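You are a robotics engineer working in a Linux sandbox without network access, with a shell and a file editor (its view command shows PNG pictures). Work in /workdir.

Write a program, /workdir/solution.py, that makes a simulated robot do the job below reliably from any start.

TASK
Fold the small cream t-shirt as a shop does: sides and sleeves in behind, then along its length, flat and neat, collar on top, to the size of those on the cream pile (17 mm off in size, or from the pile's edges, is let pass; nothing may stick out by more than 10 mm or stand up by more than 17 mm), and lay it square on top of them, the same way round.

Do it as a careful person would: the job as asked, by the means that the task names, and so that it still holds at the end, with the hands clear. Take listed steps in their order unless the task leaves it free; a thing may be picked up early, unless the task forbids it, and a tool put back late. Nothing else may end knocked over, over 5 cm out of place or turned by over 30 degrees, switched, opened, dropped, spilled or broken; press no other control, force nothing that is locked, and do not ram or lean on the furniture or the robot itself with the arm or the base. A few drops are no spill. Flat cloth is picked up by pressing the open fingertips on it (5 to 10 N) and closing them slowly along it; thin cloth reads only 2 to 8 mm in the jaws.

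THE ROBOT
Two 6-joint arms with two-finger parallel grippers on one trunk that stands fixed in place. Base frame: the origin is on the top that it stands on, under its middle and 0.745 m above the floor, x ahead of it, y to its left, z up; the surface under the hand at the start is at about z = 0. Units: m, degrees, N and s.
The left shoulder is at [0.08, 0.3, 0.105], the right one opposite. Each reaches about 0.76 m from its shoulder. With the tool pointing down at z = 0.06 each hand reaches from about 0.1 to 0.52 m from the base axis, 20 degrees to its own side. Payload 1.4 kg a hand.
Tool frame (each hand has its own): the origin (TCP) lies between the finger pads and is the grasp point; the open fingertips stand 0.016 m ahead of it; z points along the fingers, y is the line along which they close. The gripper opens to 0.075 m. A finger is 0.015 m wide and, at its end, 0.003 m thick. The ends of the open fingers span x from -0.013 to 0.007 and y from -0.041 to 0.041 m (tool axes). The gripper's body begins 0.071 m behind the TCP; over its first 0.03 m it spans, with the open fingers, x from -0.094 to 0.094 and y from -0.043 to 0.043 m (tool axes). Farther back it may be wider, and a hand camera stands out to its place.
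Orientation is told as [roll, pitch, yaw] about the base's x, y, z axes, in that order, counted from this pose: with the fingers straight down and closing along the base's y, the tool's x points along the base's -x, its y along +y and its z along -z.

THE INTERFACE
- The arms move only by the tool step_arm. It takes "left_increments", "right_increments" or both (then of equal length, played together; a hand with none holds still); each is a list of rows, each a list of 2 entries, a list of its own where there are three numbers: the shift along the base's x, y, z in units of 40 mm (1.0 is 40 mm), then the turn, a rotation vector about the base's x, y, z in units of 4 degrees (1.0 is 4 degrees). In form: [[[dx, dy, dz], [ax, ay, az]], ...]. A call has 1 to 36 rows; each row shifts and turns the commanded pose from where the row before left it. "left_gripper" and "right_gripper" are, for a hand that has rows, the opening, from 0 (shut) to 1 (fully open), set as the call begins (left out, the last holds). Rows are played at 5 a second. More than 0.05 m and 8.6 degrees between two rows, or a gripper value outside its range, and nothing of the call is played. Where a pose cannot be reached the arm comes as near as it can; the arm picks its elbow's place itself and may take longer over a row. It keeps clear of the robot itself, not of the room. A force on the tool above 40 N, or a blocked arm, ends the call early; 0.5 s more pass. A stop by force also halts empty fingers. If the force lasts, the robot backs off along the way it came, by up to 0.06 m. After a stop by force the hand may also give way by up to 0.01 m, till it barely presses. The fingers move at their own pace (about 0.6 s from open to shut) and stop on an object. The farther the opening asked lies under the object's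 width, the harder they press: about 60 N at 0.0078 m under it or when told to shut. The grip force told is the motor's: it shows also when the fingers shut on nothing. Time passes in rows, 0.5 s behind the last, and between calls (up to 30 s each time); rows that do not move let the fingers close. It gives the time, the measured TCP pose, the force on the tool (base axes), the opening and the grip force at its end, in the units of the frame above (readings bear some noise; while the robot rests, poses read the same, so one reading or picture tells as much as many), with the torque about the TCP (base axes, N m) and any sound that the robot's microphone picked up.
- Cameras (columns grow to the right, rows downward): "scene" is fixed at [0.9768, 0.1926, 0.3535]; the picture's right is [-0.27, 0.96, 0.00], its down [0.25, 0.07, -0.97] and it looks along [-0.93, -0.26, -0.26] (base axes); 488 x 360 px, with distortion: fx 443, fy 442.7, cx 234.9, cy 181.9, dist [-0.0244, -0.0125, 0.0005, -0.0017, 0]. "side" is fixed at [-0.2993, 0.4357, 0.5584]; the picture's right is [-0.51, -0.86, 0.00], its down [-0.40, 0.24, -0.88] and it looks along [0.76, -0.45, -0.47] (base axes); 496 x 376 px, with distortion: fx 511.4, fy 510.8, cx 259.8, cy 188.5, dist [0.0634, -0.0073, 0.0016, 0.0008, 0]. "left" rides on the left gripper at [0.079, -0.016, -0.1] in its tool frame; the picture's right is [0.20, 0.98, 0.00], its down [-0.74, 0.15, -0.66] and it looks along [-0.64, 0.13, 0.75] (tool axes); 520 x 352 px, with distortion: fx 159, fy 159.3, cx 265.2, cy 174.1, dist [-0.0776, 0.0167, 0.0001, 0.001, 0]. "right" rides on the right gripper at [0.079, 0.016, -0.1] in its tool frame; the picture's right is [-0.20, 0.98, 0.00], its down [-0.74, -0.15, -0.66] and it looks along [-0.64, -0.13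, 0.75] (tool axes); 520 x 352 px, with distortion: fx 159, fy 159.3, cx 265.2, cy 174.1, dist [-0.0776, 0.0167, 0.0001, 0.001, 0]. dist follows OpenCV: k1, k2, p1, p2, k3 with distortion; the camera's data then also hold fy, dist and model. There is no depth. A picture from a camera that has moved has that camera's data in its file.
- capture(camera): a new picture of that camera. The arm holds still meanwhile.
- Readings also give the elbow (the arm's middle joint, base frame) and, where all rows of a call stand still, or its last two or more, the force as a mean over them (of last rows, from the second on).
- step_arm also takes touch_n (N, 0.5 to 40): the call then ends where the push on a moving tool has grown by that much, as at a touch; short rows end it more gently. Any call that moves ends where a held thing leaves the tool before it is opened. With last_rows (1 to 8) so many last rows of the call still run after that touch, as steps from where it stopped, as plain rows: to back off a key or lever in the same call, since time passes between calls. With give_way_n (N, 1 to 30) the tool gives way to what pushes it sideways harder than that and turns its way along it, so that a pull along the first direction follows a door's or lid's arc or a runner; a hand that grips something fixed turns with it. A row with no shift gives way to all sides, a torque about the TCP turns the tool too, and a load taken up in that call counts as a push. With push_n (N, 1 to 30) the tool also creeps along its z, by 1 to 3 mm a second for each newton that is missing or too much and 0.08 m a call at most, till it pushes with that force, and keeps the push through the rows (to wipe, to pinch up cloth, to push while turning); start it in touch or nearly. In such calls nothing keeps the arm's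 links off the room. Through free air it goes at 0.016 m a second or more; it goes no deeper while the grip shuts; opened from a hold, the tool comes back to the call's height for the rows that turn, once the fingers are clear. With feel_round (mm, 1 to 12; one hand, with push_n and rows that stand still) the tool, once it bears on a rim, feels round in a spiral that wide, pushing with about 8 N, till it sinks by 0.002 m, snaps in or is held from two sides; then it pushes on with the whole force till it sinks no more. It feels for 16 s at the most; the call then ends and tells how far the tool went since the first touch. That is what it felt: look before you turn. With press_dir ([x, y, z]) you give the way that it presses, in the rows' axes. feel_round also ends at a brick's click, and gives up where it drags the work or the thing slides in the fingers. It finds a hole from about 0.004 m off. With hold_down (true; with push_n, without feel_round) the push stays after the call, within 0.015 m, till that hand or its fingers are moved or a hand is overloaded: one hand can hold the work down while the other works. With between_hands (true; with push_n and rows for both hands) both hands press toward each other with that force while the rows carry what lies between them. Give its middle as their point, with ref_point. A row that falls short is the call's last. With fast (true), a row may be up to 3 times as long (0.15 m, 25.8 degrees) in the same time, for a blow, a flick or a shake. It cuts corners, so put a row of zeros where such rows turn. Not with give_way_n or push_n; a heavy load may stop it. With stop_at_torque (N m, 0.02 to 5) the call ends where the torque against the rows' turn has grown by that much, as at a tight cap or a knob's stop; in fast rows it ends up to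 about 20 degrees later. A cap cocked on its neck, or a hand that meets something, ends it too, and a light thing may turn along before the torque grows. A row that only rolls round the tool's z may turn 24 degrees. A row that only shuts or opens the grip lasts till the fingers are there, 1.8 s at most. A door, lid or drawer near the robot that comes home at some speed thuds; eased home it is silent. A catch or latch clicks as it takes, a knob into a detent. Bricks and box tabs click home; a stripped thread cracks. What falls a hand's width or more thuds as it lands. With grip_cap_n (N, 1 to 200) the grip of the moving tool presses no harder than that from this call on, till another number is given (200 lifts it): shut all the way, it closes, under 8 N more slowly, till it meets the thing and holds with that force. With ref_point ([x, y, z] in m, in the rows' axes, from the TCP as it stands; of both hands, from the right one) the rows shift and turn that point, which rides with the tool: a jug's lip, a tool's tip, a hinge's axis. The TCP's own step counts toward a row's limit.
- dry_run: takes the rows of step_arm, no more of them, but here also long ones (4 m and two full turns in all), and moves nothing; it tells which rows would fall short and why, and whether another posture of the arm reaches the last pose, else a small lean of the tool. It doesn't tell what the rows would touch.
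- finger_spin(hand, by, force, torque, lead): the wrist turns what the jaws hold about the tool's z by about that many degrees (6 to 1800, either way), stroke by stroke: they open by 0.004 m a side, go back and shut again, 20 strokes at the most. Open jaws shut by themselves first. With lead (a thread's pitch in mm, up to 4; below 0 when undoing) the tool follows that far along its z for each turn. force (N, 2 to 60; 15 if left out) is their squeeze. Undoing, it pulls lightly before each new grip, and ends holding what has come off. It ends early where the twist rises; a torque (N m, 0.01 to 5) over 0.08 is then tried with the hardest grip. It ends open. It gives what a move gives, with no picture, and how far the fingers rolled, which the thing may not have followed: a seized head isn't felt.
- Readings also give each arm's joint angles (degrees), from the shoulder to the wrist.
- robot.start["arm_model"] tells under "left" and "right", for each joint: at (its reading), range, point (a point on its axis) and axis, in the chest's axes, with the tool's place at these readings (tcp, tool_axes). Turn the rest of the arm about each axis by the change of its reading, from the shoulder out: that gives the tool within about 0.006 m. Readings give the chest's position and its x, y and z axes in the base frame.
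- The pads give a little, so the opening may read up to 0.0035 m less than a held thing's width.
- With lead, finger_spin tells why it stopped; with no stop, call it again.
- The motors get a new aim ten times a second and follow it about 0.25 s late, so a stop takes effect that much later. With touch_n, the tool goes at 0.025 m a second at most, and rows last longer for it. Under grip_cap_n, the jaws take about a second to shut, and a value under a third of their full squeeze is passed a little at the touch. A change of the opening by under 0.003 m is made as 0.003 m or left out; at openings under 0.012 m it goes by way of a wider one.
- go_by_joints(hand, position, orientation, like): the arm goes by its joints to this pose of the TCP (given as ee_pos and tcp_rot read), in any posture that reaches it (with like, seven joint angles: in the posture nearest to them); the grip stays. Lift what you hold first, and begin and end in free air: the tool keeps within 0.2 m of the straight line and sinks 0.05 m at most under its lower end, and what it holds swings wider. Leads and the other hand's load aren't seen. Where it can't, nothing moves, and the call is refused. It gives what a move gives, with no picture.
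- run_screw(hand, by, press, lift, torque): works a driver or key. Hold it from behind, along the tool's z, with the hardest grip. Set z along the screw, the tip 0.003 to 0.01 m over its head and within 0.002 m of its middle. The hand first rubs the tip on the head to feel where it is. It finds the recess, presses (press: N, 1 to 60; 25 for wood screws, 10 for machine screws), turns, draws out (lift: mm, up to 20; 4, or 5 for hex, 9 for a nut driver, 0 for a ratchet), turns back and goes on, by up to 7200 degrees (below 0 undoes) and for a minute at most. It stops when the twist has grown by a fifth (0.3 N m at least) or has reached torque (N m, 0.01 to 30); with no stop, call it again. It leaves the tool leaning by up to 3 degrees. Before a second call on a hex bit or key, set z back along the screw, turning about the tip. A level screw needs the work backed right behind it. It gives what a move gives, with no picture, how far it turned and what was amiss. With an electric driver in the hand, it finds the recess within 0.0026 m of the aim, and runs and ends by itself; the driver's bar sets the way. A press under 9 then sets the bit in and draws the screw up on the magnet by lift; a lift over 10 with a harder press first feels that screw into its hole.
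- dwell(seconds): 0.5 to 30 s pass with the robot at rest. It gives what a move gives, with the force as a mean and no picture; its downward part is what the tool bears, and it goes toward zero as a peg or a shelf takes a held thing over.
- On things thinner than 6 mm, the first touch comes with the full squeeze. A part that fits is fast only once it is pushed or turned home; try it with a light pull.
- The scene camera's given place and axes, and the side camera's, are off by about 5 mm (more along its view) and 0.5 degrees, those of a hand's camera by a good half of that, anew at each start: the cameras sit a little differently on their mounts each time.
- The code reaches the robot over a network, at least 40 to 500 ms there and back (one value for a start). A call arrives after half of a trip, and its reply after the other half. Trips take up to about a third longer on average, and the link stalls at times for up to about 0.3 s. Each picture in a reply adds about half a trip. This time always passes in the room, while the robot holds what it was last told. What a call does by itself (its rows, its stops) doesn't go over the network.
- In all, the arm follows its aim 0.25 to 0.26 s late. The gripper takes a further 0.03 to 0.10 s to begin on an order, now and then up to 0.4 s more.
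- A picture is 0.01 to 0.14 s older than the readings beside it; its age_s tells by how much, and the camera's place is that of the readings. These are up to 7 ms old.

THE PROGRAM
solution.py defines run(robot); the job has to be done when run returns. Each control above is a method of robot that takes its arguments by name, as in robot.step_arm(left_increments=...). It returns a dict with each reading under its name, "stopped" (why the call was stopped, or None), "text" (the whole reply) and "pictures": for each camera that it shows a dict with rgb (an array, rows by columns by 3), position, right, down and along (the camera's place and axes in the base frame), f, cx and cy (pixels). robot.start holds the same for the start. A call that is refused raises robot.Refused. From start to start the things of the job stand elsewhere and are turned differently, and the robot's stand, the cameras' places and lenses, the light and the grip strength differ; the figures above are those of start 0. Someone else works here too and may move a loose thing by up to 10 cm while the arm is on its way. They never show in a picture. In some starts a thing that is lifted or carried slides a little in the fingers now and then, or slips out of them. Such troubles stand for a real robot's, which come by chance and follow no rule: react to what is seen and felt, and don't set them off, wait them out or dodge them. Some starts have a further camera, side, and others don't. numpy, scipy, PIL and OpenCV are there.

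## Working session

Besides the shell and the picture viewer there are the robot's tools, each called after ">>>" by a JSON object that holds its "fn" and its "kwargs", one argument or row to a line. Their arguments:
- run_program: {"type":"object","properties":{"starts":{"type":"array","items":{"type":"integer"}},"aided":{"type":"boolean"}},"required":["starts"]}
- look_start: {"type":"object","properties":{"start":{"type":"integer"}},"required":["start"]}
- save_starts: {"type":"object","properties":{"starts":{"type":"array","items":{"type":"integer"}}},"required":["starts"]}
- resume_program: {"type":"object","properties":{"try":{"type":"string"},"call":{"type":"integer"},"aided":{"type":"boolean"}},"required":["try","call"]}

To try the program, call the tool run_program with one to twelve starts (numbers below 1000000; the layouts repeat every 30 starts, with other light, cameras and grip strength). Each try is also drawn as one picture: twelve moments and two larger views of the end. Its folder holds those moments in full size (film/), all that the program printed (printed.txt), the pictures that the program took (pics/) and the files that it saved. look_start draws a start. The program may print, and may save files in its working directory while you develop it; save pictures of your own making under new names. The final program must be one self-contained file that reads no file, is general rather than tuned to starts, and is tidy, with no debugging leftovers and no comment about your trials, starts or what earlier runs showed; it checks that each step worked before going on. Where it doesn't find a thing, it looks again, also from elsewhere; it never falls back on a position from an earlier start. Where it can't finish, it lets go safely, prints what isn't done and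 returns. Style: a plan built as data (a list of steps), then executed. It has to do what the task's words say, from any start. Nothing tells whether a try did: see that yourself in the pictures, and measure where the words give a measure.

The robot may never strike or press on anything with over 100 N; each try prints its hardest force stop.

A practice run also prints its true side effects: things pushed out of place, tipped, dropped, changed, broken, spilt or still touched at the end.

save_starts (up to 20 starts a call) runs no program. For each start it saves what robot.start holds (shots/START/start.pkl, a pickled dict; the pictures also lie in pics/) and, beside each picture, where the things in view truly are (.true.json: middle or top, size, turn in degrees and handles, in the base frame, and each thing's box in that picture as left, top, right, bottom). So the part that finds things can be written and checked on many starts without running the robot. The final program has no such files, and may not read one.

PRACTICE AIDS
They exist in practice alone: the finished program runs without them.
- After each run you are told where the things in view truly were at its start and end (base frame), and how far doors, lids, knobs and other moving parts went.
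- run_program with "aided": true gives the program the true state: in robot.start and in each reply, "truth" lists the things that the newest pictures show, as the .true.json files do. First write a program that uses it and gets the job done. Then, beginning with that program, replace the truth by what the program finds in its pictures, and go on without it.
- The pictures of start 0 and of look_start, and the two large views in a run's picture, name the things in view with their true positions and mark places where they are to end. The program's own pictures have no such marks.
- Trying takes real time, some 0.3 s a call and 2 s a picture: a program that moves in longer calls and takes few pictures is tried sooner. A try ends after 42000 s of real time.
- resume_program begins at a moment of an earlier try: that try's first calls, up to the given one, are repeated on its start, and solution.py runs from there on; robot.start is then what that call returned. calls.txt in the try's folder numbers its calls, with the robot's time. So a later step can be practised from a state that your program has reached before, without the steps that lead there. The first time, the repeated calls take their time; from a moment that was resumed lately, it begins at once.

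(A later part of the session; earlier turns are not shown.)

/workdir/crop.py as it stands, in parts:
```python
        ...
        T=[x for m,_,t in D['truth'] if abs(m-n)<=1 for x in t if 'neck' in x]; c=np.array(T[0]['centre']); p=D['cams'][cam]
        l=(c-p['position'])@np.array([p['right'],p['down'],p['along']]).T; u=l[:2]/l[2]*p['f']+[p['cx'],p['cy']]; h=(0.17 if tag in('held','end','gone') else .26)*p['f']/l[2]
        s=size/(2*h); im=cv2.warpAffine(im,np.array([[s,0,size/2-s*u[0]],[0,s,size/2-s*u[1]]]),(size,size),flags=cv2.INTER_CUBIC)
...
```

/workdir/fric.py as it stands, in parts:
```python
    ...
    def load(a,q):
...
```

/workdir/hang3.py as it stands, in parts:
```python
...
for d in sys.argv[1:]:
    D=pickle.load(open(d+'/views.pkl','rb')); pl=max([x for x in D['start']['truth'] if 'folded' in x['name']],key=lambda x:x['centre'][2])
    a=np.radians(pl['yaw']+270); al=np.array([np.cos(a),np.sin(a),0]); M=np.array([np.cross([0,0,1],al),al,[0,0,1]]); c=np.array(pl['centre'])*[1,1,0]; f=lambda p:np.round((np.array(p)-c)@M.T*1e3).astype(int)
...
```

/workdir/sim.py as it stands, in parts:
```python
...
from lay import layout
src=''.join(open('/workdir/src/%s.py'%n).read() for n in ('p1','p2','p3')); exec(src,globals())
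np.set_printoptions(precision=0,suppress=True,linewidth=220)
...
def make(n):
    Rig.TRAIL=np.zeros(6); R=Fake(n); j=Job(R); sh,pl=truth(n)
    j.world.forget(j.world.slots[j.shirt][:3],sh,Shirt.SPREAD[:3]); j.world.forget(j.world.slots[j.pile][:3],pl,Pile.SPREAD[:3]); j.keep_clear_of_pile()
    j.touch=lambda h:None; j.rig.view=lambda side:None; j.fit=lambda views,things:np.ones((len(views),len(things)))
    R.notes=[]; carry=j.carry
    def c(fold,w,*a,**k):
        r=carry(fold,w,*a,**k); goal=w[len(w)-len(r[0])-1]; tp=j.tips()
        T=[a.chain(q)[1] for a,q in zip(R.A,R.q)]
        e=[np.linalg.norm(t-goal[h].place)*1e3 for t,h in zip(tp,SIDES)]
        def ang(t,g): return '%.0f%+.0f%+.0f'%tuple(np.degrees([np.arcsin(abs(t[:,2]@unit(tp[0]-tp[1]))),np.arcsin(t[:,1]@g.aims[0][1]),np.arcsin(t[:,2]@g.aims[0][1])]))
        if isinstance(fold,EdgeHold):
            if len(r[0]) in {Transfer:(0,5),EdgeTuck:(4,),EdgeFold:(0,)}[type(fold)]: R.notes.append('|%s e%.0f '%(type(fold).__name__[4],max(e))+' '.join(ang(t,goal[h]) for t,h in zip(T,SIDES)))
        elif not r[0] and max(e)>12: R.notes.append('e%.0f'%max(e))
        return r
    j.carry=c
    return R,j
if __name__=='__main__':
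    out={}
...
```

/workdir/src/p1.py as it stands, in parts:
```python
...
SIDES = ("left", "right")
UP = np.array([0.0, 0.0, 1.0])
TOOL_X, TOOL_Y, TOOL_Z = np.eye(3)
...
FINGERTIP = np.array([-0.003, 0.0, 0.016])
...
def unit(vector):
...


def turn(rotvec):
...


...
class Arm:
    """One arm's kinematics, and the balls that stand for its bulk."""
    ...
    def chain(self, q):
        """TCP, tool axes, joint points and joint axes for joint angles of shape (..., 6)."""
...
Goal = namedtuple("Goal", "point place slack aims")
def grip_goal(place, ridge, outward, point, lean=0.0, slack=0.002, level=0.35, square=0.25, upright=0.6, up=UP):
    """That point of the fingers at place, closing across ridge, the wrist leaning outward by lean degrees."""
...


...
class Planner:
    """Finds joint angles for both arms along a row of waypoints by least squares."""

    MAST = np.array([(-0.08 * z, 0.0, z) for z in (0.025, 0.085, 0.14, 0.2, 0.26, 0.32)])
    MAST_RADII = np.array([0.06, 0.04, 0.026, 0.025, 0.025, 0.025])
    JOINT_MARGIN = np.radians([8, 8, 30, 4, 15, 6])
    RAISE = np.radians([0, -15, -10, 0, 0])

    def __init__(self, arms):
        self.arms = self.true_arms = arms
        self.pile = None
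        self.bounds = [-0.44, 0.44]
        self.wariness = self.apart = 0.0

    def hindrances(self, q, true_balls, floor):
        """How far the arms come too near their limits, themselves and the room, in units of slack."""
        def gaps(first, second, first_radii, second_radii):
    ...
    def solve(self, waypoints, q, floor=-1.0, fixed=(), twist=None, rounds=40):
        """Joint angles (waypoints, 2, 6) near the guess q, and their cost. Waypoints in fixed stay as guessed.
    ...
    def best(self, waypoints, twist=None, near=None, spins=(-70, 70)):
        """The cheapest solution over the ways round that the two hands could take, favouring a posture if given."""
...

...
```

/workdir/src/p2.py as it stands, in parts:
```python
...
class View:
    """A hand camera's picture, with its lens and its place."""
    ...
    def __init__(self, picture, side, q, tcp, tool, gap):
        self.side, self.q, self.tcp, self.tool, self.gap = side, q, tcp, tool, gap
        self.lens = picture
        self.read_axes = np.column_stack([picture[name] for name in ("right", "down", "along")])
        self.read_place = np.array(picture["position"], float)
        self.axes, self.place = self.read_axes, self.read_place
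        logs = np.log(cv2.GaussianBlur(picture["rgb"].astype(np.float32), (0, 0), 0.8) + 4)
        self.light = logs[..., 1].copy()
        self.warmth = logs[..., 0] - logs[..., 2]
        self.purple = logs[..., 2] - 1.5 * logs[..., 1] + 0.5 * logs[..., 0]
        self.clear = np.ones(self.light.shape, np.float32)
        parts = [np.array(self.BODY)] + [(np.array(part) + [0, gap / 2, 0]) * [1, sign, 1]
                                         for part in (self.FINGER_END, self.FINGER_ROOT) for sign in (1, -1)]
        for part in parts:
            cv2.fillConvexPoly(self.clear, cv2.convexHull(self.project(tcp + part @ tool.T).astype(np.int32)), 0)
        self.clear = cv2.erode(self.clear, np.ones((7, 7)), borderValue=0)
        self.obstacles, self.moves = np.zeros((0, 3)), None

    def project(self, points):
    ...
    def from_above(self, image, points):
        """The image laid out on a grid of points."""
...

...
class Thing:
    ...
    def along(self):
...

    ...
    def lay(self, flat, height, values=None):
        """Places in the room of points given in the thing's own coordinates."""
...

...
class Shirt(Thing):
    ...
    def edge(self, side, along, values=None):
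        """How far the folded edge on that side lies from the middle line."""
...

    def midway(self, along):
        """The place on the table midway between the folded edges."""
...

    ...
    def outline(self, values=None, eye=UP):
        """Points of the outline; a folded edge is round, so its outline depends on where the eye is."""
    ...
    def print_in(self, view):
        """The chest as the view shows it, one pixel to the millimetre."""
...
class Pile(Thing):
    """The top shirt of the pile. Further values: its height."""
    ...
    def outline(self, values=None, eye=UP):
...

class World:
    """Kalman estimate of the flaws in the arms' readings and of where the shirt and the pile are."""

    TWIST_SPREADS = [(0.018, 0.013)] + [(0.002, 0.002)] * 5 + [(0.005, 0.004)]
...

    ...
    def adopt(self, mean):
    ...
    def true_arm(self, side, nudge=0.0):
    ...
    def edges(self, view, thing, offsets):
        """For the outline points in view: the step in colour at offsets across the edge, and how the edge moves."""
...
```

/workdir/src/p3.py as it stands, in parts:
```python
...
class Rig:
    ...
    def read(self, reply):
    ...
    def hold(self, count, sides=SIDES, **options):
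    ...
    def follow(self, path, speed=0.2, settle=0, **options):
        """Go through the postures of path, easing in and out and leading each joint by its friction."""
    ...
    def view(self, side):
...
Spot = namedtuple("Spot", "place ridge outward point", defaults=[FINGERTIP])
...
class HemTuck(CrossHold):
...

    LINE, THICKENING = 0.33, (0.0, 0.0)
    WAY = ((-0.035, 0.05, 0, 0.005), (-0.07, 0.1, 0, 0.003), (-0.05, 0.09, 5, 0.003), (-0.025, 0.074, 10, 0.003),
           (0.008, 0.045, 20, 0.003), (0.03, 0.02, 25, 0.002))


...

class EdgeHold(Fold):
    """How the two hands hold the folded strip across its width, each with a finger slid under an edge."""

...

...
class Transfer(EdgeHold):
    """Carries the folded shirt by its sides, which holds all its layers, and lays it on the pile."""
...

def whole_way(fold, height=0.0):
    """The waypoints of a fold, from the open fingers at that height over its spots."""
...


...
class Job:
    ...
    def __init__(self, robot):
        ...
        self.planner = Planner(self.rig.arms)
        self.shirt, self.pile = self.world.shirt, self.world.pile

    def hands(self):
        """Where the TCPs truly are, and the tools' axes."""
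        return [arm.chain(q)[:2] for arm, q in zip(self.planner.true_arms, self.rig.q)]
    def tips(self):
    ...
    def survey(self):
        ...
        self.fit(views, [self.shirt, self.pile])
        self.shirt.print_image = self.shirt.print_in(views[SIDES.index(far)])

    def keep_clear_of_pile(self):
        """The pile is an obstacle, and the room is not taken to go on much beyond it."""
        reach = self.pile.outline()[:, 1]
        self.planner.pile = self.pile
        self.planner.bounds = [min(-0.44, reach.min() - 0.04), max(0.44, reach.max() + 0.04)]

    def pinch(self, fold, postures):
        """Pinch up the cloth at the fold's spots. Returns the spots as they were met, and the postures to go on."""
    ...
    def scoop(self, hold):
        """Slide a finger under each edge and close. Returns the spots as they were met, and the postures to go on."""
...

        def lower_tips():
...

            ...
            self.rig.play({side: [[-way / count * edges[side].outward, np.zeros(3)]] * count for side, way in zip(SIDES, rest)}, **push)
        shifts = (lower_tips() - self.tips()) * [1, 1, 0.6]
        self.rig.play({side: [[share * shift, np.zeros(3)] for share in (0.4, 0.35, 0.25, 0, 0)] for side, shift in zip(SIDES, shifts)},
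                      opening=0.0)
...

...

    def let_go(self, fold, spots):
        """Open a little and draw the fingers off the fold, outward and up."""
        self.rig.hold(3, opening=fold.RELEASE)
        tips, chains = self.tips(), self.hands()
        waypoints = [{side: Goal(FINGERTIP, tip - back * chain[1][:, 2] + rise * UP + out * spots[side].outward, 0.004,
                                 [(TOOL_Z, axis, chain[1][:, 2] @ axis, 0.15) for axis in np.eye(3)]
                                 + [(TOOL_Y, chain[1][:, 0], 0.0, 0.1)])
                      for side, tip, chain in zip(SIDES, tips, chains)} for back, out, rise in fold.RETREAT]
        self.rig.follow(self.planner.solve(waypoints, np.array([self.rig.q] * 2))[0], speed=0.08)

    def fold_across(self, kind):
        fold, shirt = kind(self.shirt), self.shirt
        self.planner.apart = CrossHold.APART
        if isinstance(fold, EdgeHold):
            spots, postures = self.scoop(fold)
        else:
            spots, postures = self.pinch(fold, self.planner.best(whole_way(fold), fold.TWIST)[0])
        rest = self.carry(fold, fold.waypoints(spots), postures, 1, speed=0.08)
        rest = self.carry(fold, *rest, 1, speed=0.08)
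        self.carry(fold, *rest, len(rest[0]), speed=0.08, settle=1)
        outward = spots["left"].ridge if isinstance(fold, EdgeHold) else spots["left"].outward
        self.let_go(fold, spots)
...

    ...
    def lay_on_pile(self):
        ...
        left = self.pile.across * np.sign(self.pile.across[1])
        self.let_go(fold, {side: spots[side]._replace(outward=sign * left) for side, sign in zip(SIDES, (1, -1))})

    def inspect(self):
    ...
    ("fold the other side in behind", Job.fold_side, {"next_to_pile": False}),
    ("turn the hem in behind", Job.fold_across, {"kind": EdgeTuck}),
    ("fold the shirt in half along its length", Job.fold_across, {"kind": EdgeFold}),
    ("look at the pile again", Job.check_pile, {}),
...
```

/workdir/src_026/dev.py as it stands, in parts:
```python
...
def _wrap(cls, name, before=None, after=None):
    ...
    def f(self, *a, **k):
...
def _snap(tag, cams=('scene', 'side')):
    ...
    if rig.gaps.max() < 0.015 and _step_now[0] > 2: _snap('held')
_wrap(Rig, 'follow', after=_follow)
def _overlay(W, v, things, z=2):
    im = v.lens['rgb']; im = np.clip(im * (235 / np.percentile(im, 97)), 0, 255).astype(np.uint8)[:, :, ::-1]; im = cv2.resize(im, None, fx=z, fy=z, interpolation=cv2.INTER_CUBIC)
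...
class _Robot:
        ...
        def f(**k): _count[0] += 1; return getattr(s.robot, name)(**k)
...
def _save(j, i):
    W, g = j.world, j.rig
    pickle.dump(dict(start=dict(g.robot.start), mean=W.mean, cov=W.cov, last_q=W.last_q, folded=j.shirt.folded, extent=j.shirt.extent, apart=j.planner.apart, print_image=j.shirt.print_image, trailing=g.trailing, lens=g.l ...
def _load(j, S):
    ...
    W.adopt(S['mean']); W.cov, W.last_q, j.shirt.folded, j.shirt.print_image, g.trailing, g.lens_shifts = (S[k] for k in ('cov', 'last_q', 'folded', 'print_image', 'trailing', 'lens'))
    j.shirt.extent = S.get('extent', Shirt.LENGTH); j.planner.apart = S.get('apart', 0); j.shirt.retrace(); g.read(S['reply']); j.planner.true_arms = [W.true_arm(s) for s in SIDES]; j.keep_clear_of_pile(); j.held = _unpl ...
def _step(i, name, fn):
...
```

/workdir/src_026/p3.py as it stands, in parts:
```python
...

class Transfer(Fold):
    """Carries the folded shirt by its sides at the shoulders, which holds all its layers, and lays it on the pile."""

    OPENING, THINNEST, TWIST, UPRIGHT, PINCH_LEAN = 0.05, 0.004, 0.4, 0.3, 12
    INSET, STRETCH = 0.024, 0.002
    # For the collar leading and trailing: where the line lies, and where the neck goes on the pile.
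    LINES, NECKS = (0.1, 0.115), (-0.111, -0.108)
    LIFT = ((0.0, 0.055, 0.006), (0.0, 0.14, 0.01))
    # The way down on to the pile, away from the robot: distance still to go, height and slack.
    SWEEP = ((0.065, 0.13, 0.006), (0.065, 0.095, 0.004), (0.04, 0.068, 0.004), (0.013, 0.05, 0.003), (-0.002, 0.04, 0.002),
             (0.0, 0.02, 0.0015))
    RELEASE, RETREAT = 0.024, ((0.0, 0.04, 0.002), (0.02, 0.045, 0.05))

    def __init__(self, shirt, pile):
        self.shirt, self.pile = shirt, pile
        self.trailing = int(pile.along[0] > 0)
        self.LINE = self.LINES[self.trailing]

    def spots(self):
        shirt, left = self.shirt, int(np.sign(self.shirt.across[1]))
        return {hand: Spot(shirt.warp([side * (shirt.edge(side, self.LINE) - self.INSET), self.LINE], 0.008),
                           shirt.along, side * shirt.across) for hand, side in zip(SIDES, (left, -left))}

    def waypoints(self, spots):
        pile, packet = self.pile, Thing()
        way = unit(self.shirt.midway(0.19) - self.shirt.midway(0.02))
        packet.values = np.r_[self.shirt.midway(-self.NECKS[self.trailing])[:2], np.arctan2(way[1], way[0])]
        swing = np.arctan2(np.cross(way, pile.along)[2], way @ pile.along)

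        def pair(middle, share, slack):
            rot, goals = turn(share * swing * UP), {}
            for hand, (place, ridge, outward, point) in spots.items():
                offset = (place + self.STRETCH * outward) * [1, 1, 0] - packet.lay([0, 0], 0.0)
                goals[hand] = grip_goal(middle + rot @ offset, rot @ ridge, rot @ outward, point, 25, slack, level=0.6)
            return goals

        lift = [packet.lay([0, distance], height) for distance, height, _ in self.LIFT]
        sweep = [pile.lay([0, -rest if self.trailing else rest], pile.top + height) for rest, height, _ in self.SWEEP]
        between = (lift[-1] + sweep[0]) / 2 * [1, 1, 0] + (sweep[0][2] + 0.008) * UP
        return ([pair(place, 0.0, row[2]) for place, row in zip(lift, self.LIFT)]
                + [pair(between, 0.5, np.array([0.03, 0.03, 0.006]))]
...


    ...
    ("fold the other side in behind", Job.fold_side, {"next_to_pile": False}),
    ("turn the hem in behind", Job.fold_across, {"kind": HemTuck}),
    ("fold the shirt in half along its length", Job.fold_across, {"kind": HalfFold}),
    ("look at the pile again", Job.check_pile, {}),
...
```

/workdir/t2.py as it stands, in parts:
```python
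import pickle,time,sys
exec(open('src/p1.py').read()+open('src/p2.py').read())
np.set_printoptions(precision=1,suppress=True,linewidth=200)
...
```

View /workdir/v/a.png

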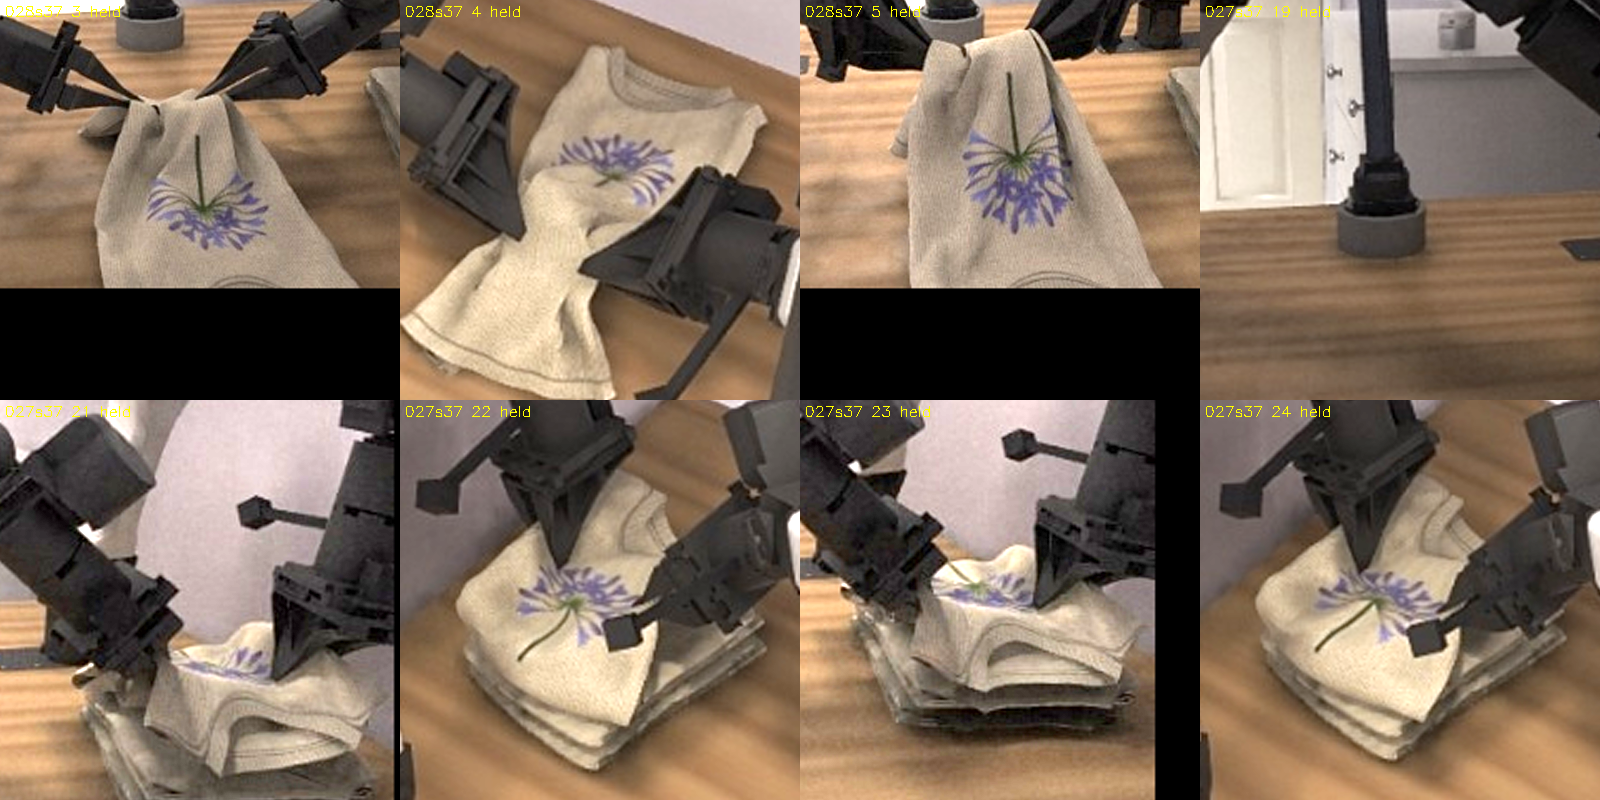

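```bash
cd /workdir; export OMP_NUM_THREADS=1 OPENBLAS_NUM_THREADS=1; cat > wall.py <<'E'
import pickle,sys,glob,numpy as np
exec(''.join(open('/workdir/src/%s.py'%n).read() for n in ('p1','p2')),globals())
def mk(v):
    V=View(v['pic'],v['side'],v['q'],v['tcp'],v['tool'],v['gap']); V.place,V.axes,V.obstacles,V.read_place=v['place'],v['axes'],v['obstacles'],v['read_place']; return V
if __name__=='__main__':
  ims=[]
  for d in sys.argv[1:]:
    D=pickle.load(open(d+'/views.pkl','rb')); vs=[v for v in D['views'] if v['n'] in (5,6)]; p=vs[-1]['pile']; sg=np.sign(p[1]); v=[v for v in vs if v['side']==('left' if sg>0 else 'right')][0]; V=mk(v)
    g=np.stack(np.meshgrid(np.arange(0,.7,.002),sg*np.arange(.3,.7,.002)),-1); g=np.dstack([g,0*g[...,0]]); px=V.project(g).astype(np.float32)
    im=cv2.remap(v['pic']['rgb'][:,:,::-1].copy(),px[...,0],px[...,1],cv2.INTER_LINEAR); im=np.clip(im*(235/np.percentile(im,98)),0,255).astype(np.uint8)
    P=Pile(); P.values=p; b=max(.44,np.abs(P.outline()[:,1]).max()+.04)
    for y,c in ((b,(0,0,255)),(.5,(0,255,0)),(.6,(0,255,0))): im[int((y-.3)/.002),::4]=c
    cv2.putText(im,d[9:],(4,196),0,.5,(0,255,255),1); ims.append(im)
  while len(ims)%4: ims.append(0*ims[0])
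  cv2.imwrite('v/a.png',np.vstack([np.hstack(ims[i:i+4]) for i in range(0,len(ims),4)]))
E
python wall.py runs/026_* runs/025_* runs/021_*
```

```text
/workdir/wall.py:10: RuntimeWarning: divide by zero encountered in scalar divide
  im=cv2.remap(v['pic']['rgb'][:,:,::-1].copy(),px[...,0],px[...,1],cv2.INTER_LINEAR); im=np.clip(im*(235/np.percentile(im,98)),0,255).astype(np.uint8)
/workdir/wall.py:10: RuntimeWarning: invalid value encountered in multiply
  im=cv2.remap(v['pic']['rgb'][:,:,::-1].copy(),px[...,0],px[...,1],cv2.INTER_LINEAR); im=np.clip(im*(235/np.percentile(im,98)),0,255).astype(np.uint8)
/workdir/wall.py:10: RuntimeWarning: invalid value encountered in cast
  im=cv2.remap(v['pic']['rgb'][:,:,::-1].copy(),px[...,0],px[...,1],cv2.INTER_LINEAR); im=np.clip(im*(235/np.percentile(im,98)),0,255).astype(np.uint8)
```

View /workdir/v/a.png

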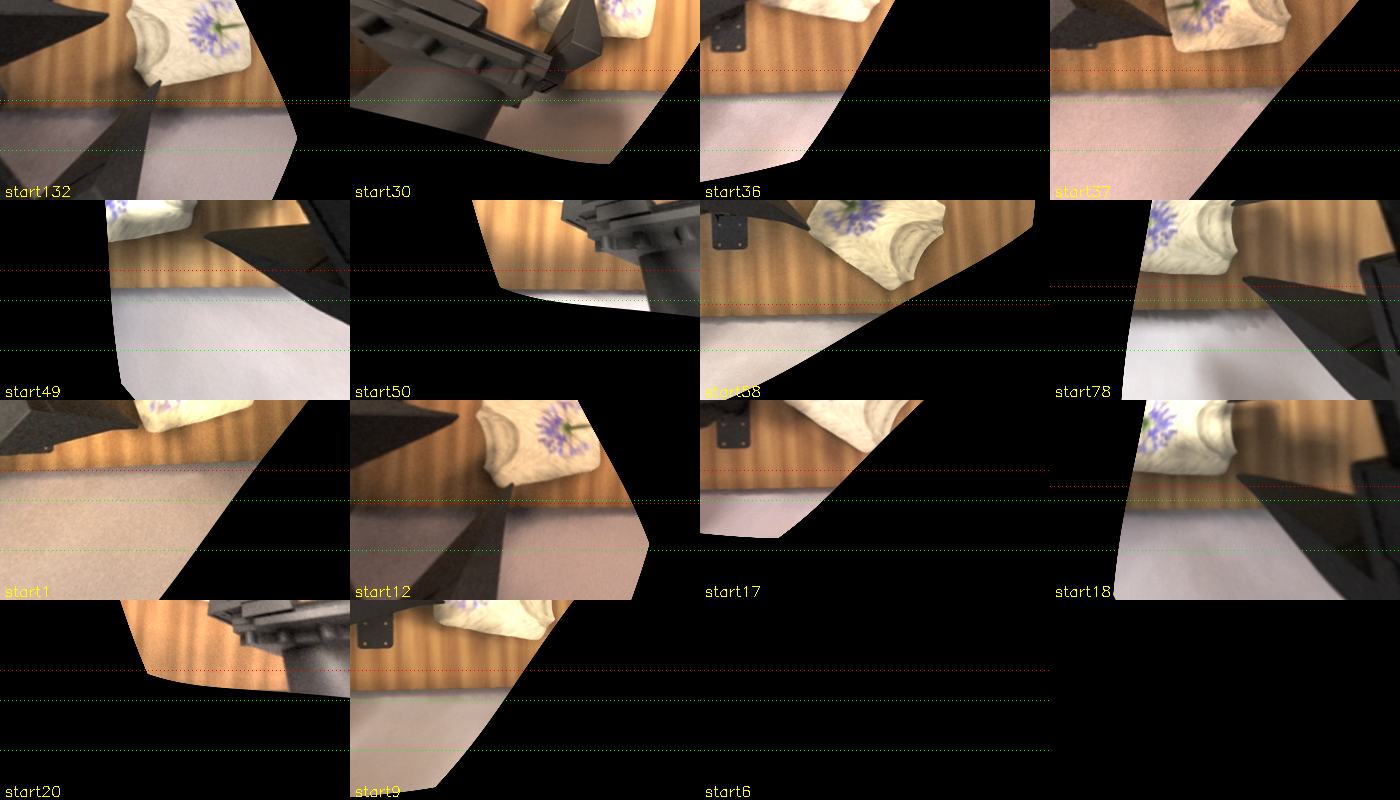

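```bash
cd /workdir; export OMP_NUM_THREADS=1 OPENBLAS_NUM_THREADS=1; sed -i "s/h=(0.17 if tag/h=(float(__import__('os').environ.get('H',.17)) if tag/" crop.py; H=.2 python crop.py v/a.png 4 400 026s132:held:{0,1}:scene 026s132:fold:{2,3}:scene 026s50:held:{0,1}:scene 026s50:fold:{2,3}:scene 026s30:held:{0,1}:scene 026s30:fold:{2,3}:scene
```

```text
(no output)
```

View /workdir/v/a.png

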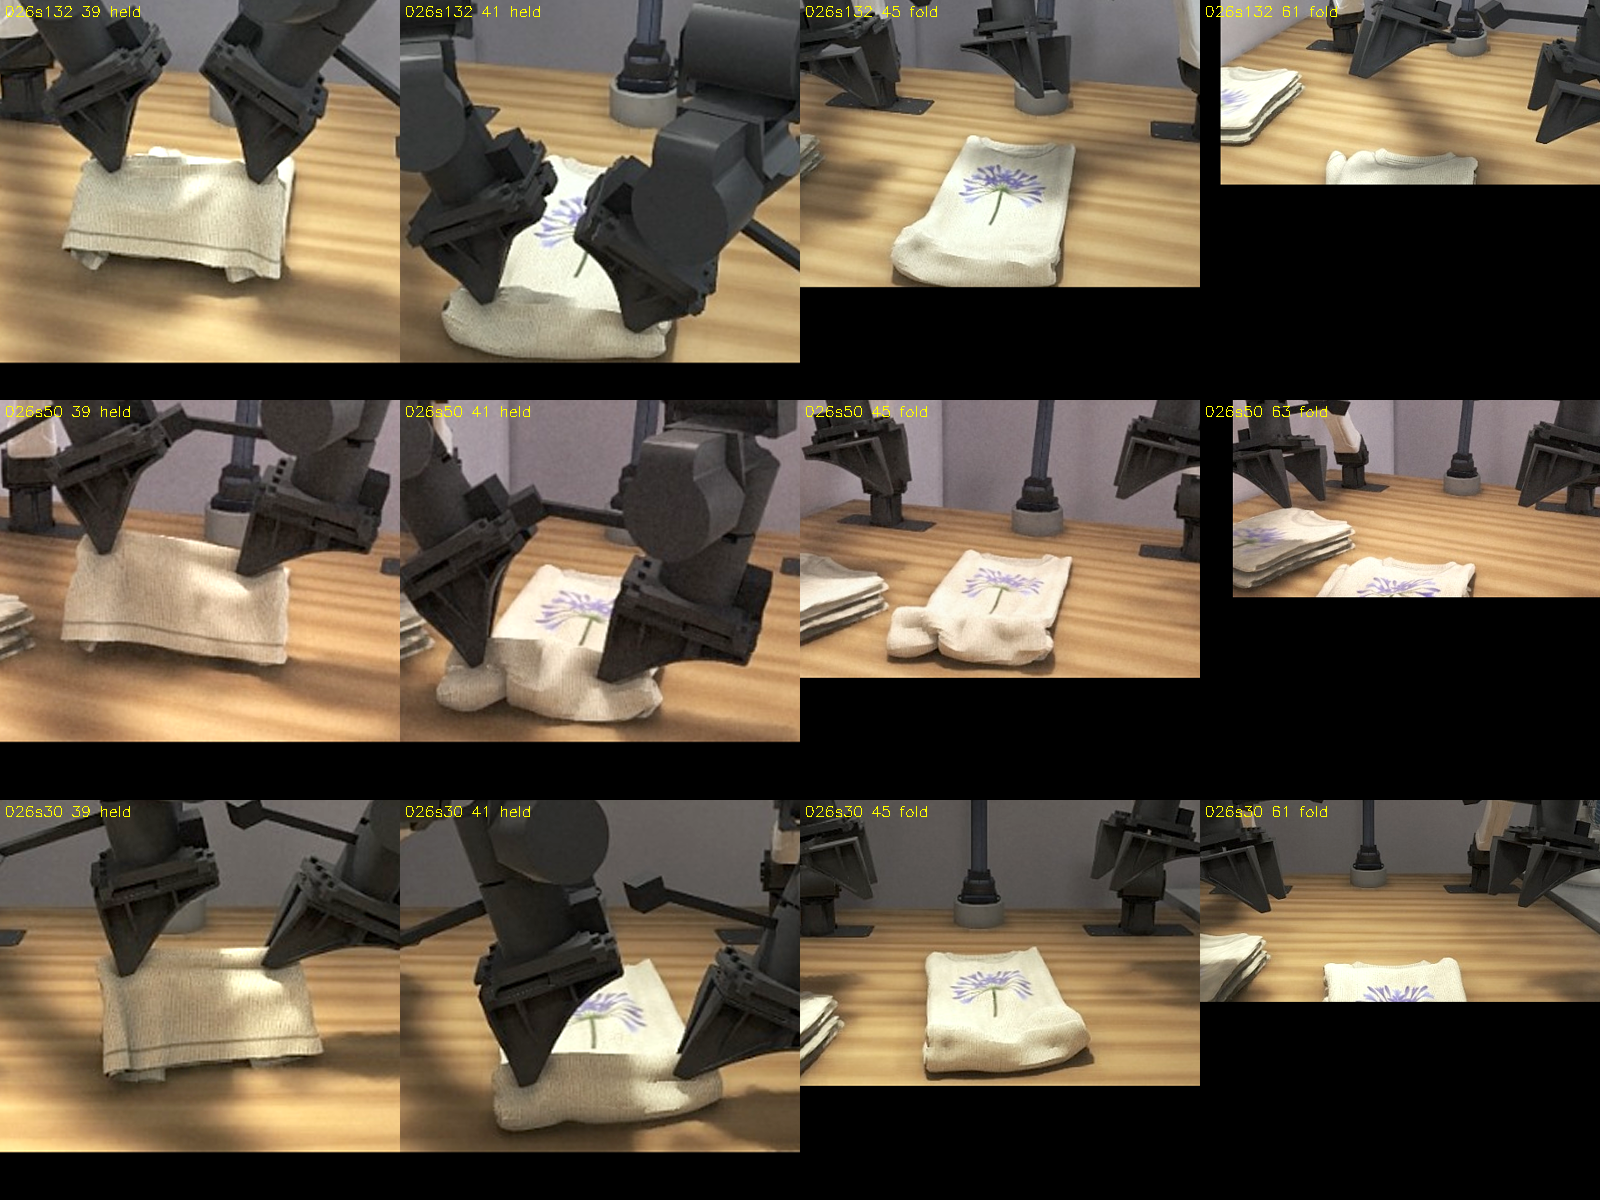

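```bash
cd /workdir; export OMP_NUM_THREADS=1 OPENBLAS_NUM_THREADS=1; cat > t16.py <<'E'
# for each held snapshot of the cross folds: finger lean, height, and truth of hem relative to the tips (along, z)
import pickle,sys,numpy as np
exec(''.join(open('/workdir/src/%s.py'%n).read() for n in ('p1','p2')),globals())
import re
for d in sys.argv[2:]:
    D=pickle.load(open(d+'/views.pkl','rb')); S=pickle.load(open(d+'/job4.pkl','rb')); W=World([Arm(D['start'],s) for s in SIDES]); W.adopt(S['mean']); A=[W.true_arm(s) for s in SIDES]
    C=D['calls']; shut=[k for k,c in enumerate(C) if c['k'].get('opening')==0.0]; first=shut[2] if len(shut)>=4 else shut[0]
    H=[c for c in C[first:] if 'path' in c and max(map(float,re.findall(r'finger_gap: ([0-9.]+)',c['text'])))<.015]
    T=[];last=-9
    for n,tag,t in D['truth']:
        if tag=='held' and n!=last+1: T.append([x for m,_,u in D['truth'] if m in(n,n+1) for x in u if 'neck' in x]); last=n
    al=W.shirt.along; ac=W.shirt.across; print(d[5:])
    for c,t in list(zip(H,T))[:int(sys.argv[1])]:
        ch=[a.chain(x) for a,x in zip(A,c['q1'])]; tp=np.array([c[0]+c[1]@FINGERTIP for c in ch]); o=tp.mean(0)*[1,1,0]; f=lambda p:'%.0f,%.0f,%.0f'%tuple((np.array(p)-o)@np.array([ac,al,UP]).T*1e3)
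        x=t[0]; K=sorted(x['corners'],key=lambda p:np.dot(p,al))[2:]; K.sort(key=lambda p:np.dot(p,ac))
        print('  z',*['%3.0f'%(p[2]*1e3) for p in tp],'lean',*['%+3.0f'%np.degrees(np.arcsin(-c[1][2,1]*np.sign(c[1][:,1]@al))) for c in ch],'corn',*map(f,K),'hem',*map(f,x['own_corners'][:2]),'neck',f(x['neck']))
E
python t16.py 4 runs/026_*
```

```text
026_start132
  z 106  95 lean  +5  +7 corn -100,41,39 83,44,28 hem -76,19,5 42,21,7 neck 3,-224,2
  z  34  32 lean +14  +6 corn -89,12,30 83,11,12 hem -84,-57,1 42,-58,8 neck 6,-303,2
  z 105 103 lean  -3  -5 corn -90,67,21 73,64,31 hem -97,-13,12 42,-21,26 neck 4,-151,2
  z  29  33 lean -12 -22 corn -72,20,17 79,10,5 hem -116,-152,13 49,-101,11 neck -6,-178,2
026_start30
  z  76  81 lean  +7  +7 corn -81,64,15 109,31,10 hem -32,56,2 58,35,2 neck 3,-227,2
  z  26  33 lean  -1  +1 corn -79,23,14 91,2,19 hem -42,-48,2 57,-70,3 neck 2,-301,2
  z 104  89 lean  -9  +1 corn -82,64,20 90,57,21 hem -46,-14,4 62,-31,4 neck 23,-152,2
  z  23  29 lean -27 -19 corn -92,2,15 86,11,14 hem -38,-129,18 51,-108,26 neck 5,-182,2
026_start36
  z  89  89 lean  +6  +8 corn -78,36,12 81,30,28 hem -45,12,6 16,16,13 neck -12,-257,2
  z  22  21 lean +13 +10 corn -97,-1,20 79,-3,7 hem -51,-75,7 16,-60,2 neck -5,-315,2
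  z 101  98 lean  -1  +4 corn -101,39,19 76,59,23 hem -54,-52,7 17,-31,2 neck -7,-162,2
  z  28  20 lean  +4 +14 corn -94,-3,11 75,10,11 hem -55,-158,7 16,-152,3 neck -11,-197,2
026_start37
  z 102  92 lean  +9  +8 corn -87,40,25 85,42,29 hem -61,28,2 21,27,21 neck -10,-250,2
  z  28  22 lean +13 +13 corn -81,-3,10 84,11,13 hem -62,-59,2 33,-44,2 neck -3,-314,2
  z 100 106 lean  +2  +2 corn -93,56,23 77,64,30 hem -77,-40,3 28,-15,2 neck -9,-167,2
  z  26  26 lean +17  -3 corn -84,-4,16 82,4,17 hem -70,-170,5 32,-119,2 neck -9,-198,2
026_start49
  z  84  98 lean  +7  +7 corn -98,57,17 74,35,26 hem -57,63,2 11,28,22 neck -12,-244,2
  z  23  22 lean +15 +13 corn -83,-2,6 67,10,6 hem -61,-23,1 8,-35,2 neck -21,-305,2
  z  95  97 lean  +3  -0 corn -73,70,27 81,55,26 hem -56,2,2 20,-5,2 neck -20,-163,2
  z  26  25 lean  -6  -3 corn -75,-2,6 82,12,6 hem -52,-122,10 24,-111,3 neck -19,-186,2
026_start50
  z  78  95 lean +11  +6 corn -90,52,26 98,47,19 hem -71,30,6 71,12,2 neck 9,-228,2
  z  25  33 lean  +7  +3 corn -78,25,18 92,14,17 hem -72,-33,11 59,-48,2 neck 14,-300,2
  z  90 107 lean  -0 -10 corn -85,76,13 78,68,21 hem -90,9,15 63,-18,8 neck -6,-143,2
  z  24  32 lean -14 -29 corn -66,33,9 80,7,6 hem -88,-127,16 77,-85,27 neck 8,-180,2
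026_start58
  z 104  92 lean  +8  +9 corn -99,27,24 81,58,38 hem -61,17,6 47,27,9 neck -13,-239,2
  z  25  23 lean +13 +17 corn -92,4,6 83,10,11 hem -50,-74,9 64,-51,5 neck -15,-302,2
  z 101  95 lean  +1  +1 corn -89,55,9 83,61,22 hem -58,-49,7 61,-23,5 neck -18,-149,2
  z  22  22 lean +15 -13 corn -85,10,9 82,2,7 hem -58,-155,4 54,-112,16 neck -18,-180,2
026_start78
  z  90 101 lean  +6 +10 corn -96,34,20 82,-1,34 hem -50,28,2 41,-12,25 neck -2,-268,2
  z  25  23 lean +23  +5 corn -91,-16,16 83,-13,6 hem -57,-70,1 33,-70,2 neck -12,-329,2
  z  88 102 lean  +2  +1 corn -91,43,26 86,42,6 hem -61,-40,5 33,-38,5 neck -16,-180,2
  z  22  29 lean +16  -3 corn -88,-15,8 77,-14,20 hem -58,-137,27 26,-127,18 neck -22,-204,2
```

```bash
cd /workdir; export OMP_NUM_THREADS=1 OPENBLAS_NUM_THREADS=1; python - <<'E'
s=open('src/p2.py').read()
s=s.replace('''class World:
''','''def room_beyond(pile, view):
    """How far to the side the view shows the table going on beyond the pile, by the wood's warm colour."""
    sideways = np.arange(np.abs(pile.outline()[:, 1]).max() + 0.025, 0.7, 0.002)
    x, y = np.meshgrid(pile.values[0] + np.arange(-0.12, 0.12, 0.01), np.sign(pile.values[1]) * sideways)
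    warmth = np.sort(np.nan_to_num(view.from_above(view.warmth, np.dstack([x, y, 0 * x])), nan=-1.0), axis=1)[:, -6]
    return sideways[np.argmax(warmth < np.median(warmth[:8]) - 0.2)]


class World:
''')
open('src/p2.py','w').write(s)
E
python - <<'E'
import glob,pickle,sys
sys.argv=['x']
from wall import *
np.set_printoptions(precision=2,suppress=True,linewidth=200)
for d in sorted(glob.glob('runs/02[56]_*')):
    D=pickle.load(open(d+'/views.pkl','rb')); vs=[v for v in D['views'] if v['n'] in (5,6)]; p=vs[-1]['pile']; sg=np.sign(p[1]); v=[v for v in vs if v['side']==('left' if sg>0 else 'right')][0]; V=mk(v); P=Pile(); P.values=p
    sw=np.arange(np.abs(P.outline()[:, 1]).max() + 0.025, 0.56, 0.012); x,y=np.meshgrid(p[0]+np.arange(-.12,.12,.01),sg*sw); w=np.sort(np.nan_to_num(V.from_above(V.warmth,np.dstack([x,y,0*x])),nan=-1),axis=1)[:,-6]
    print(d[9:],'%.3f'%room_beyond(P,V),w)
E
```

```text
start1 0.429 [0.85 0.85 0.84 0.82 0.4  0.25 0.3  0.32 0.31 0.32 0.32 0.31 0.32 0.32 0.32]
start12 0.514 [0.87 0.86 0.41 0.28 0.3  0.31]
start17 0.475 [ 0.77  0.78  0.77  0.78  0.74  0.19  0.14  0.13 -1.   -1.   -1.   -1.  ]
start18 0.518 [0.56 0.56 0.58 0.59 0.59 0.27 0.05 0.06 0.07]
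start20 0.347 [-1.   -1.    0.72  0.71  0.69  0.67  0.67  0.64  0.64  0.64 -1.   -1.   -1.   -1.   -1.   -1.   -1.   -1.  ]
start9 0.476 [0.83 0.84 0.85 0.84 0.82 0.82 0.82 0.22 0.21 0.21 0.21 0.21 0.21 0.21]
start132 0.514 [0.71 0.7  0.31 0.11 0.12 0.12]
start30 0.481 [0.81 0.81 0.84 0.84 0.84 0.83 0.81 0.26 0.24 0.32 0.34 0.37 0.39 0.41]
start36 0.484 [0.79 0.79 0.77 0.79 0.78 0.78 0.77 0.78 0.79 0.77 0.73 0.19 0.15 0.15 0.15 0.15 0.17 0.17]
start37 0.474 [0.8  0.82 0.82 0.81 0.77 0.26 0.24 0.26 0.26 0.27 0.26 0.27]
start49 0.475 [0.55 0.57 0.58 0.59 0.59 0.58 0.01 0.   0.02 0.03 0.03 0.03 0.04]
start50 0.476 [ 0.72  0.72  0.7   0.7   0.7   0.68  0.66  0.61  0.6   0.6   0.6   0.34  0.06 -1.   -1.   -1.   -1.   -1.  ]
start58 0.528 [0.68 0.68 0.66 0.2  0.13 0.13]
start78 0.519 [0.56 0.58 0.58 0.59 0.58 0.33 0.07 0.05 0.04]
```

```bash
cd /workdir; python - <<'E'
s=open('src/p3.py').read()
s=s.replace('{"kind": EdgeTuck}','{"kind": HemTuck}').replace('{"kind": EdgeFold}','{"kind": HalfFold}')
a=s.index('class EdgeHold(Fold):'); b=s.index('def whole_way')
s=s[:a]+'''class Transfer(Fold):
    """Carries the folded shirt by its sides, a finger slid under each, and lays it on the pile."""

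    OPENING, THINNEST, TWIST = 0.06, 0.0052, 0.5
    LEAN, LINE, BITE, SLACK, NECK = 64, 0.108, 0.02, 0.003, 0.104
    RELEASE, RETREAT = 0.024, ((0.03, 0.014, -0.004), (0.045, 0.024, 0.035))
    LIFT = ((0.055, 0.006), (0.13, 0.01))
    # The way down on to the pile, away from the robot: distance still to go, height and slack.
    SWEEP = ((0.045, 0.115, 0.012), (0.045, 0.09, 0.008), (0.03, 0.068, 0.005), (0.01, 0.05, 0.003), (-0.002, 0.038, 0.002),
             (0.0, 0.02, 0.0015))

    def __init__(self, shirt, pile):
        self.shirt, self.pile = shirt, pile

    def spots(self):
        shirt = self.shirt
        way = unit(shirt.midway(shirt.extent) - shirt.midway(0.02))
        half = (shirt.edge(1, self.LINE) + shirt.edge(-1, self.LINE)) / 2
        left = np.cross(UP, way) * np.sign(way[0])
        return {side: Spot(shirt.midway(self.LINE) + sign * half * left, way, sign * left,
                           FINGERTIP + sign * (self.OPENING / 2 + 0.003) * TOOL_Y) for side, sign in zip(SIDES, (1, -1))}

    def beside(self, distance, height):
        """The lower fingertips so far outside the edges."""
        return {side: grip_goal(spot.place + distance * spot.outward + height * UP, *spot[1:], self.LEAN, 0.001, 0.03, 0.07, 0.07)
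                for side, spot in self.spots().items()}

    def waypoints(self, spots):
        def pair(middle, slack, swing):
            rot, goals = turn(swing * UP), {}
            for side, (place, ridge, outward, point) in spots.items():
                offset = (place - self.SLACK * outward - pivot) * [1, 1, 0]
                goals[side] = grip_goal(middle + rot @ offset, rot @ ridge, rot @ outward, point, 50, slack, 0.5, 0.12, 0.1)
            return goals

        pile, way, pivot = self.pile, spots["left"].ridge, self.shirt.midway(self.NECK)
        swing = np.arctan2(np.cross(way, pile.along)[2], way @ pile.along)
        lift = [(pivot + height * UP, slack, 0.0) for height, slack in self.LIFT]
        sweep = [(pile.lay([0, -rest * np.sign(pile.along[0])], pile.top + height), slack, swing)
                 for rest, height, slack in self.SWEEP]
        between = (pivot + sweep[0][0]) / 2 * [1, 1, 0] + (sweep[0][0][2] + 0.008) * UP, np.array([0.03, 0.03, 0.006]), swing / 2
        return [pair(*stage) for stage in [*lift, between, *sweep]]


'''+s[b:]
s=s.replace('''        if isinstance(fold, EdgeHold):
            spots, postures = self.scoop(fold)
        else:
            spots, postures = self.pinch(fold, self.planner.best(whole_way(fold), fold.TWIST)[0])
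''','''        spots, postures = self.pinch(fold, self.planner.best(whole_way(fold), fold.TWIST)[0])
''').replace('spots["left"].ridge if isinstance(fold, EdgeHold) else ','')
s=s.replace('''        shifts = (lower_tips() - self.tips()) * [1, 1, 0.6]
''','''        shifts = (lower_tips() - self.tips()) * [1.5, 1.5, 0.6]
''')
s=s.replace('''    LINE, THICKENING = 0.33, (0.0, 0.0)
    WAY = ((-0.035, 0.05, 0, 0.005), (-0.07, 0.1, 0, 0.003), (-0.05, 0.09, 5, 0.003), (-0.025, 0.074, 10, 0.003),
           (0.008, 0.045, 20, 0.003), (0.03, 0.02, 25, 0.002))''','''    LINE, THICKENING = 0.335, (0.0, 0.0)
    WAY = ((-0.035, 0.05, 10, 0.005), (-0.07, 0.1, 30, 0.003), (-0.055, 0.076, 30, 0.003), (-0.02, 0.068, 30, 0.003),
           (0.02, 0.05, 30, 0.003), (0.05, 0.022, 30, 0.002))''')
a=s.index('    def let_go('); b=s.index('    def fold_across')
s=s[:a]+'''    def let_go(self, fold, spots):
        """Open a little at these spots and draw the fingers off the cloth, outward and up."""
        self.rig.hold(3, list(spots), opening=fold.RELEASE)
        waypoints = [{} for _ in fold.RETREAT]
        for side, tip, (_, tool) in zip(SIDES, self.tips(), self.hands()):
            aims = [(TOOL_Z, axis, tool[:, 2] @ axis, 0.15) for axis in np.eye(3)] + [(TOOL_Y, tool[:, 0], 0.0, 0.1)]
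            for waypoint, (back, out, rise) in zip(waypoints, fold.RETREAT):
                shift = rise * UP + out * spots[side].outward - back * tool[:, 2] if side in spots else 0.0
                waypoint[side] = Goal(FINGERTIP, tip + shift, 0.003, aims)
        self.rig.follow(self.planner.solve(waypoints, np.array([self.rig.q] * len(waypoints)))[0], speed=0.08)

'''+s[b:]
s=s.replace('''        self.let_go(fold, {side: spots[side]._replace(outward=sign * left) for side, sign in zip(SIDES, (1, -1))})
''','''        for side, sign in list(zip(SIDES, (1, -1)))[::-1 if self.pile.values[1] > 0 else 1]:
            self.let_go(fold, {side: spots[side]._replace(outward=sign * left)})
''')
s=s.replace('''        self.shirt.print_image = self.shirt.print_in(views[SIDES.index(far)])
''','''        self.shirt.print_image = self.shirt.print_in(views[SIDES.index(far)])
        self.room = room_beyond(self.pile, views[SIDES.index(near)])
        self.keep_clear_of_pile()
''')
s=s.replace('''        """The pile is an obstacle, and the room is not taken to go on much beyond it."""
        reach = self.pile.outline()[:, 1]
        self.planner.pile = self.pile
        self.planner.bounds = [min(-0.44, reach.min() - 0.04), max(0.44, reach.max() + 0.04)]
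''','''        """The pile is an obstacle, and on its side the room goes on only as far as the table was seen to."""
        reach = max(self.room, Planner.ROOM, np.abs(self.pile.outline()[:, 1]).max() + 0.04)
        self.planner.pile = self.pile
        self.planner.bounds = [-Planner.ROOM, reach] if self.pile.values[1] > 0 else [-reach, Planner.ROOM]
''').replace('''        self.shirt, self.pile = self.world.shirt, self.world.pile

''','''        self.shirt, self.pile = self.world.shirt, self.world.pile
        self.room = 0.0

''')
open('src/p3.py','w').write(s)
s=open('src/p1.py').read()
s=s.replace("self.bounds = [-0.44, 0.44]","self.bounds = [-self.ROOM, self.ROOM]").replace("    RAISE = np.radians([0, -15, -10, 0, 0])\n","    RAISE = np.radians([0, -15, -10, 0, 0])\n    ROOM = 0.44\n")
open('src/p1.py','w').write(s)
s=open('src/dev.py').read()
s=s.replace("count=_count[0], held","room=j.room, count=_count[0], held").replace("j.planner.apart = S.get('apart', 0);","j.planner.apart = S.get('apart', 0); j.room = S.get('room', .475 if abs(j.pile.values[1]) < .32 else .515);")
s=s.replace("_wrap(Rig, 'follow', after=_follow)","_wrap(Rig, 'follow', after=_follow)\n_wrap(Job, 'let_go', after=lambda j, r, fold, spots: len(spots) == 1 and _snap('gone'))")
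open('src/dev.py','w').write(s)
s=open('sim.py').read()
s=s.replace("isinstance(fold,EdgeHold)","isinstance(fold,Transfer)").replace("{Transfer:(0,5),EdgeTuck:(4,),EdgeFold:(0,)}[type(fold)]","(0,5)")
s=s.replace("        elif not r[0] and","        elif (type(fold),len(r[0])) in ((HemTuck,4),(HemTuck,0),(HalfFold,0)): R.notes.append('x%.0f e%.0f ln%+.0f%+.0f'%(tp[:,0].mean()*1e3,max(e),*[np.degrees(np.arcsin(-t[2,1]*np.sign(t[:,1]@j.shirt.along))) for t in T]))\n        elif not r[0] and").replace("j.keep_clear_of_pile()","j.room=.475; j.keep_clear_of_pile()")
open('sim.py','w').write(s)
E
export OMP_NUM_THREADS=1 OPENBLAS_NUM_THREADS=1; timeout 500 python sim.py v/s.pkl 18 0 20 7 6 12
```

```text
18 aa14@2 self7@4 lim4@7 x374 e10 ln+24+24 x254 e10 ln+27+15 x134 e10 ln+11+8 |s e7 0+0-2 56+0-0 |s e0 4-0+0 53-0+0
0 aa15@1 self69@1 lim3@7 x401 e10 ln+13+10 x519 e10 ln+6+1 x637 e10 ln-11-33 |s e8 65+0+2 26-0+11 |s e0 74-0+3 22-0+3
20 aa15@2 self78@1 lim4@2 x378 e10 ln+18+7 x497 e10 ln+19-3 x615 e10 ln-5-31 |s e4 65-0+3 54-0-1 |s e0 75+0+3 47-0-0
7 aa15@2 self26@4 lim3@7 x374 e10 ln+24+24 x254 e10 ln+19+27 x135 e10 ln-19+12 |s e7 11+1-8 57+1+0 |s e0 17-0+1 52-0+0
6 aa14@1 self10@5 lim3@7 x381 e10 ln+25+24 x262 e10 ln+21+22 x144 e10 ln+7+12 |s e16 19-1-6 57-1-1 |s e0 32-0+0 52-0+0
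12 aa15@2 self63@1 lim3@7 x377 e10 ln+13+14 x496 e10 ln+8+8 x615 e10 ln-9-25 |s e7 56+1-1 3+1+6 |s e0 54-0+0 5-0-1
```

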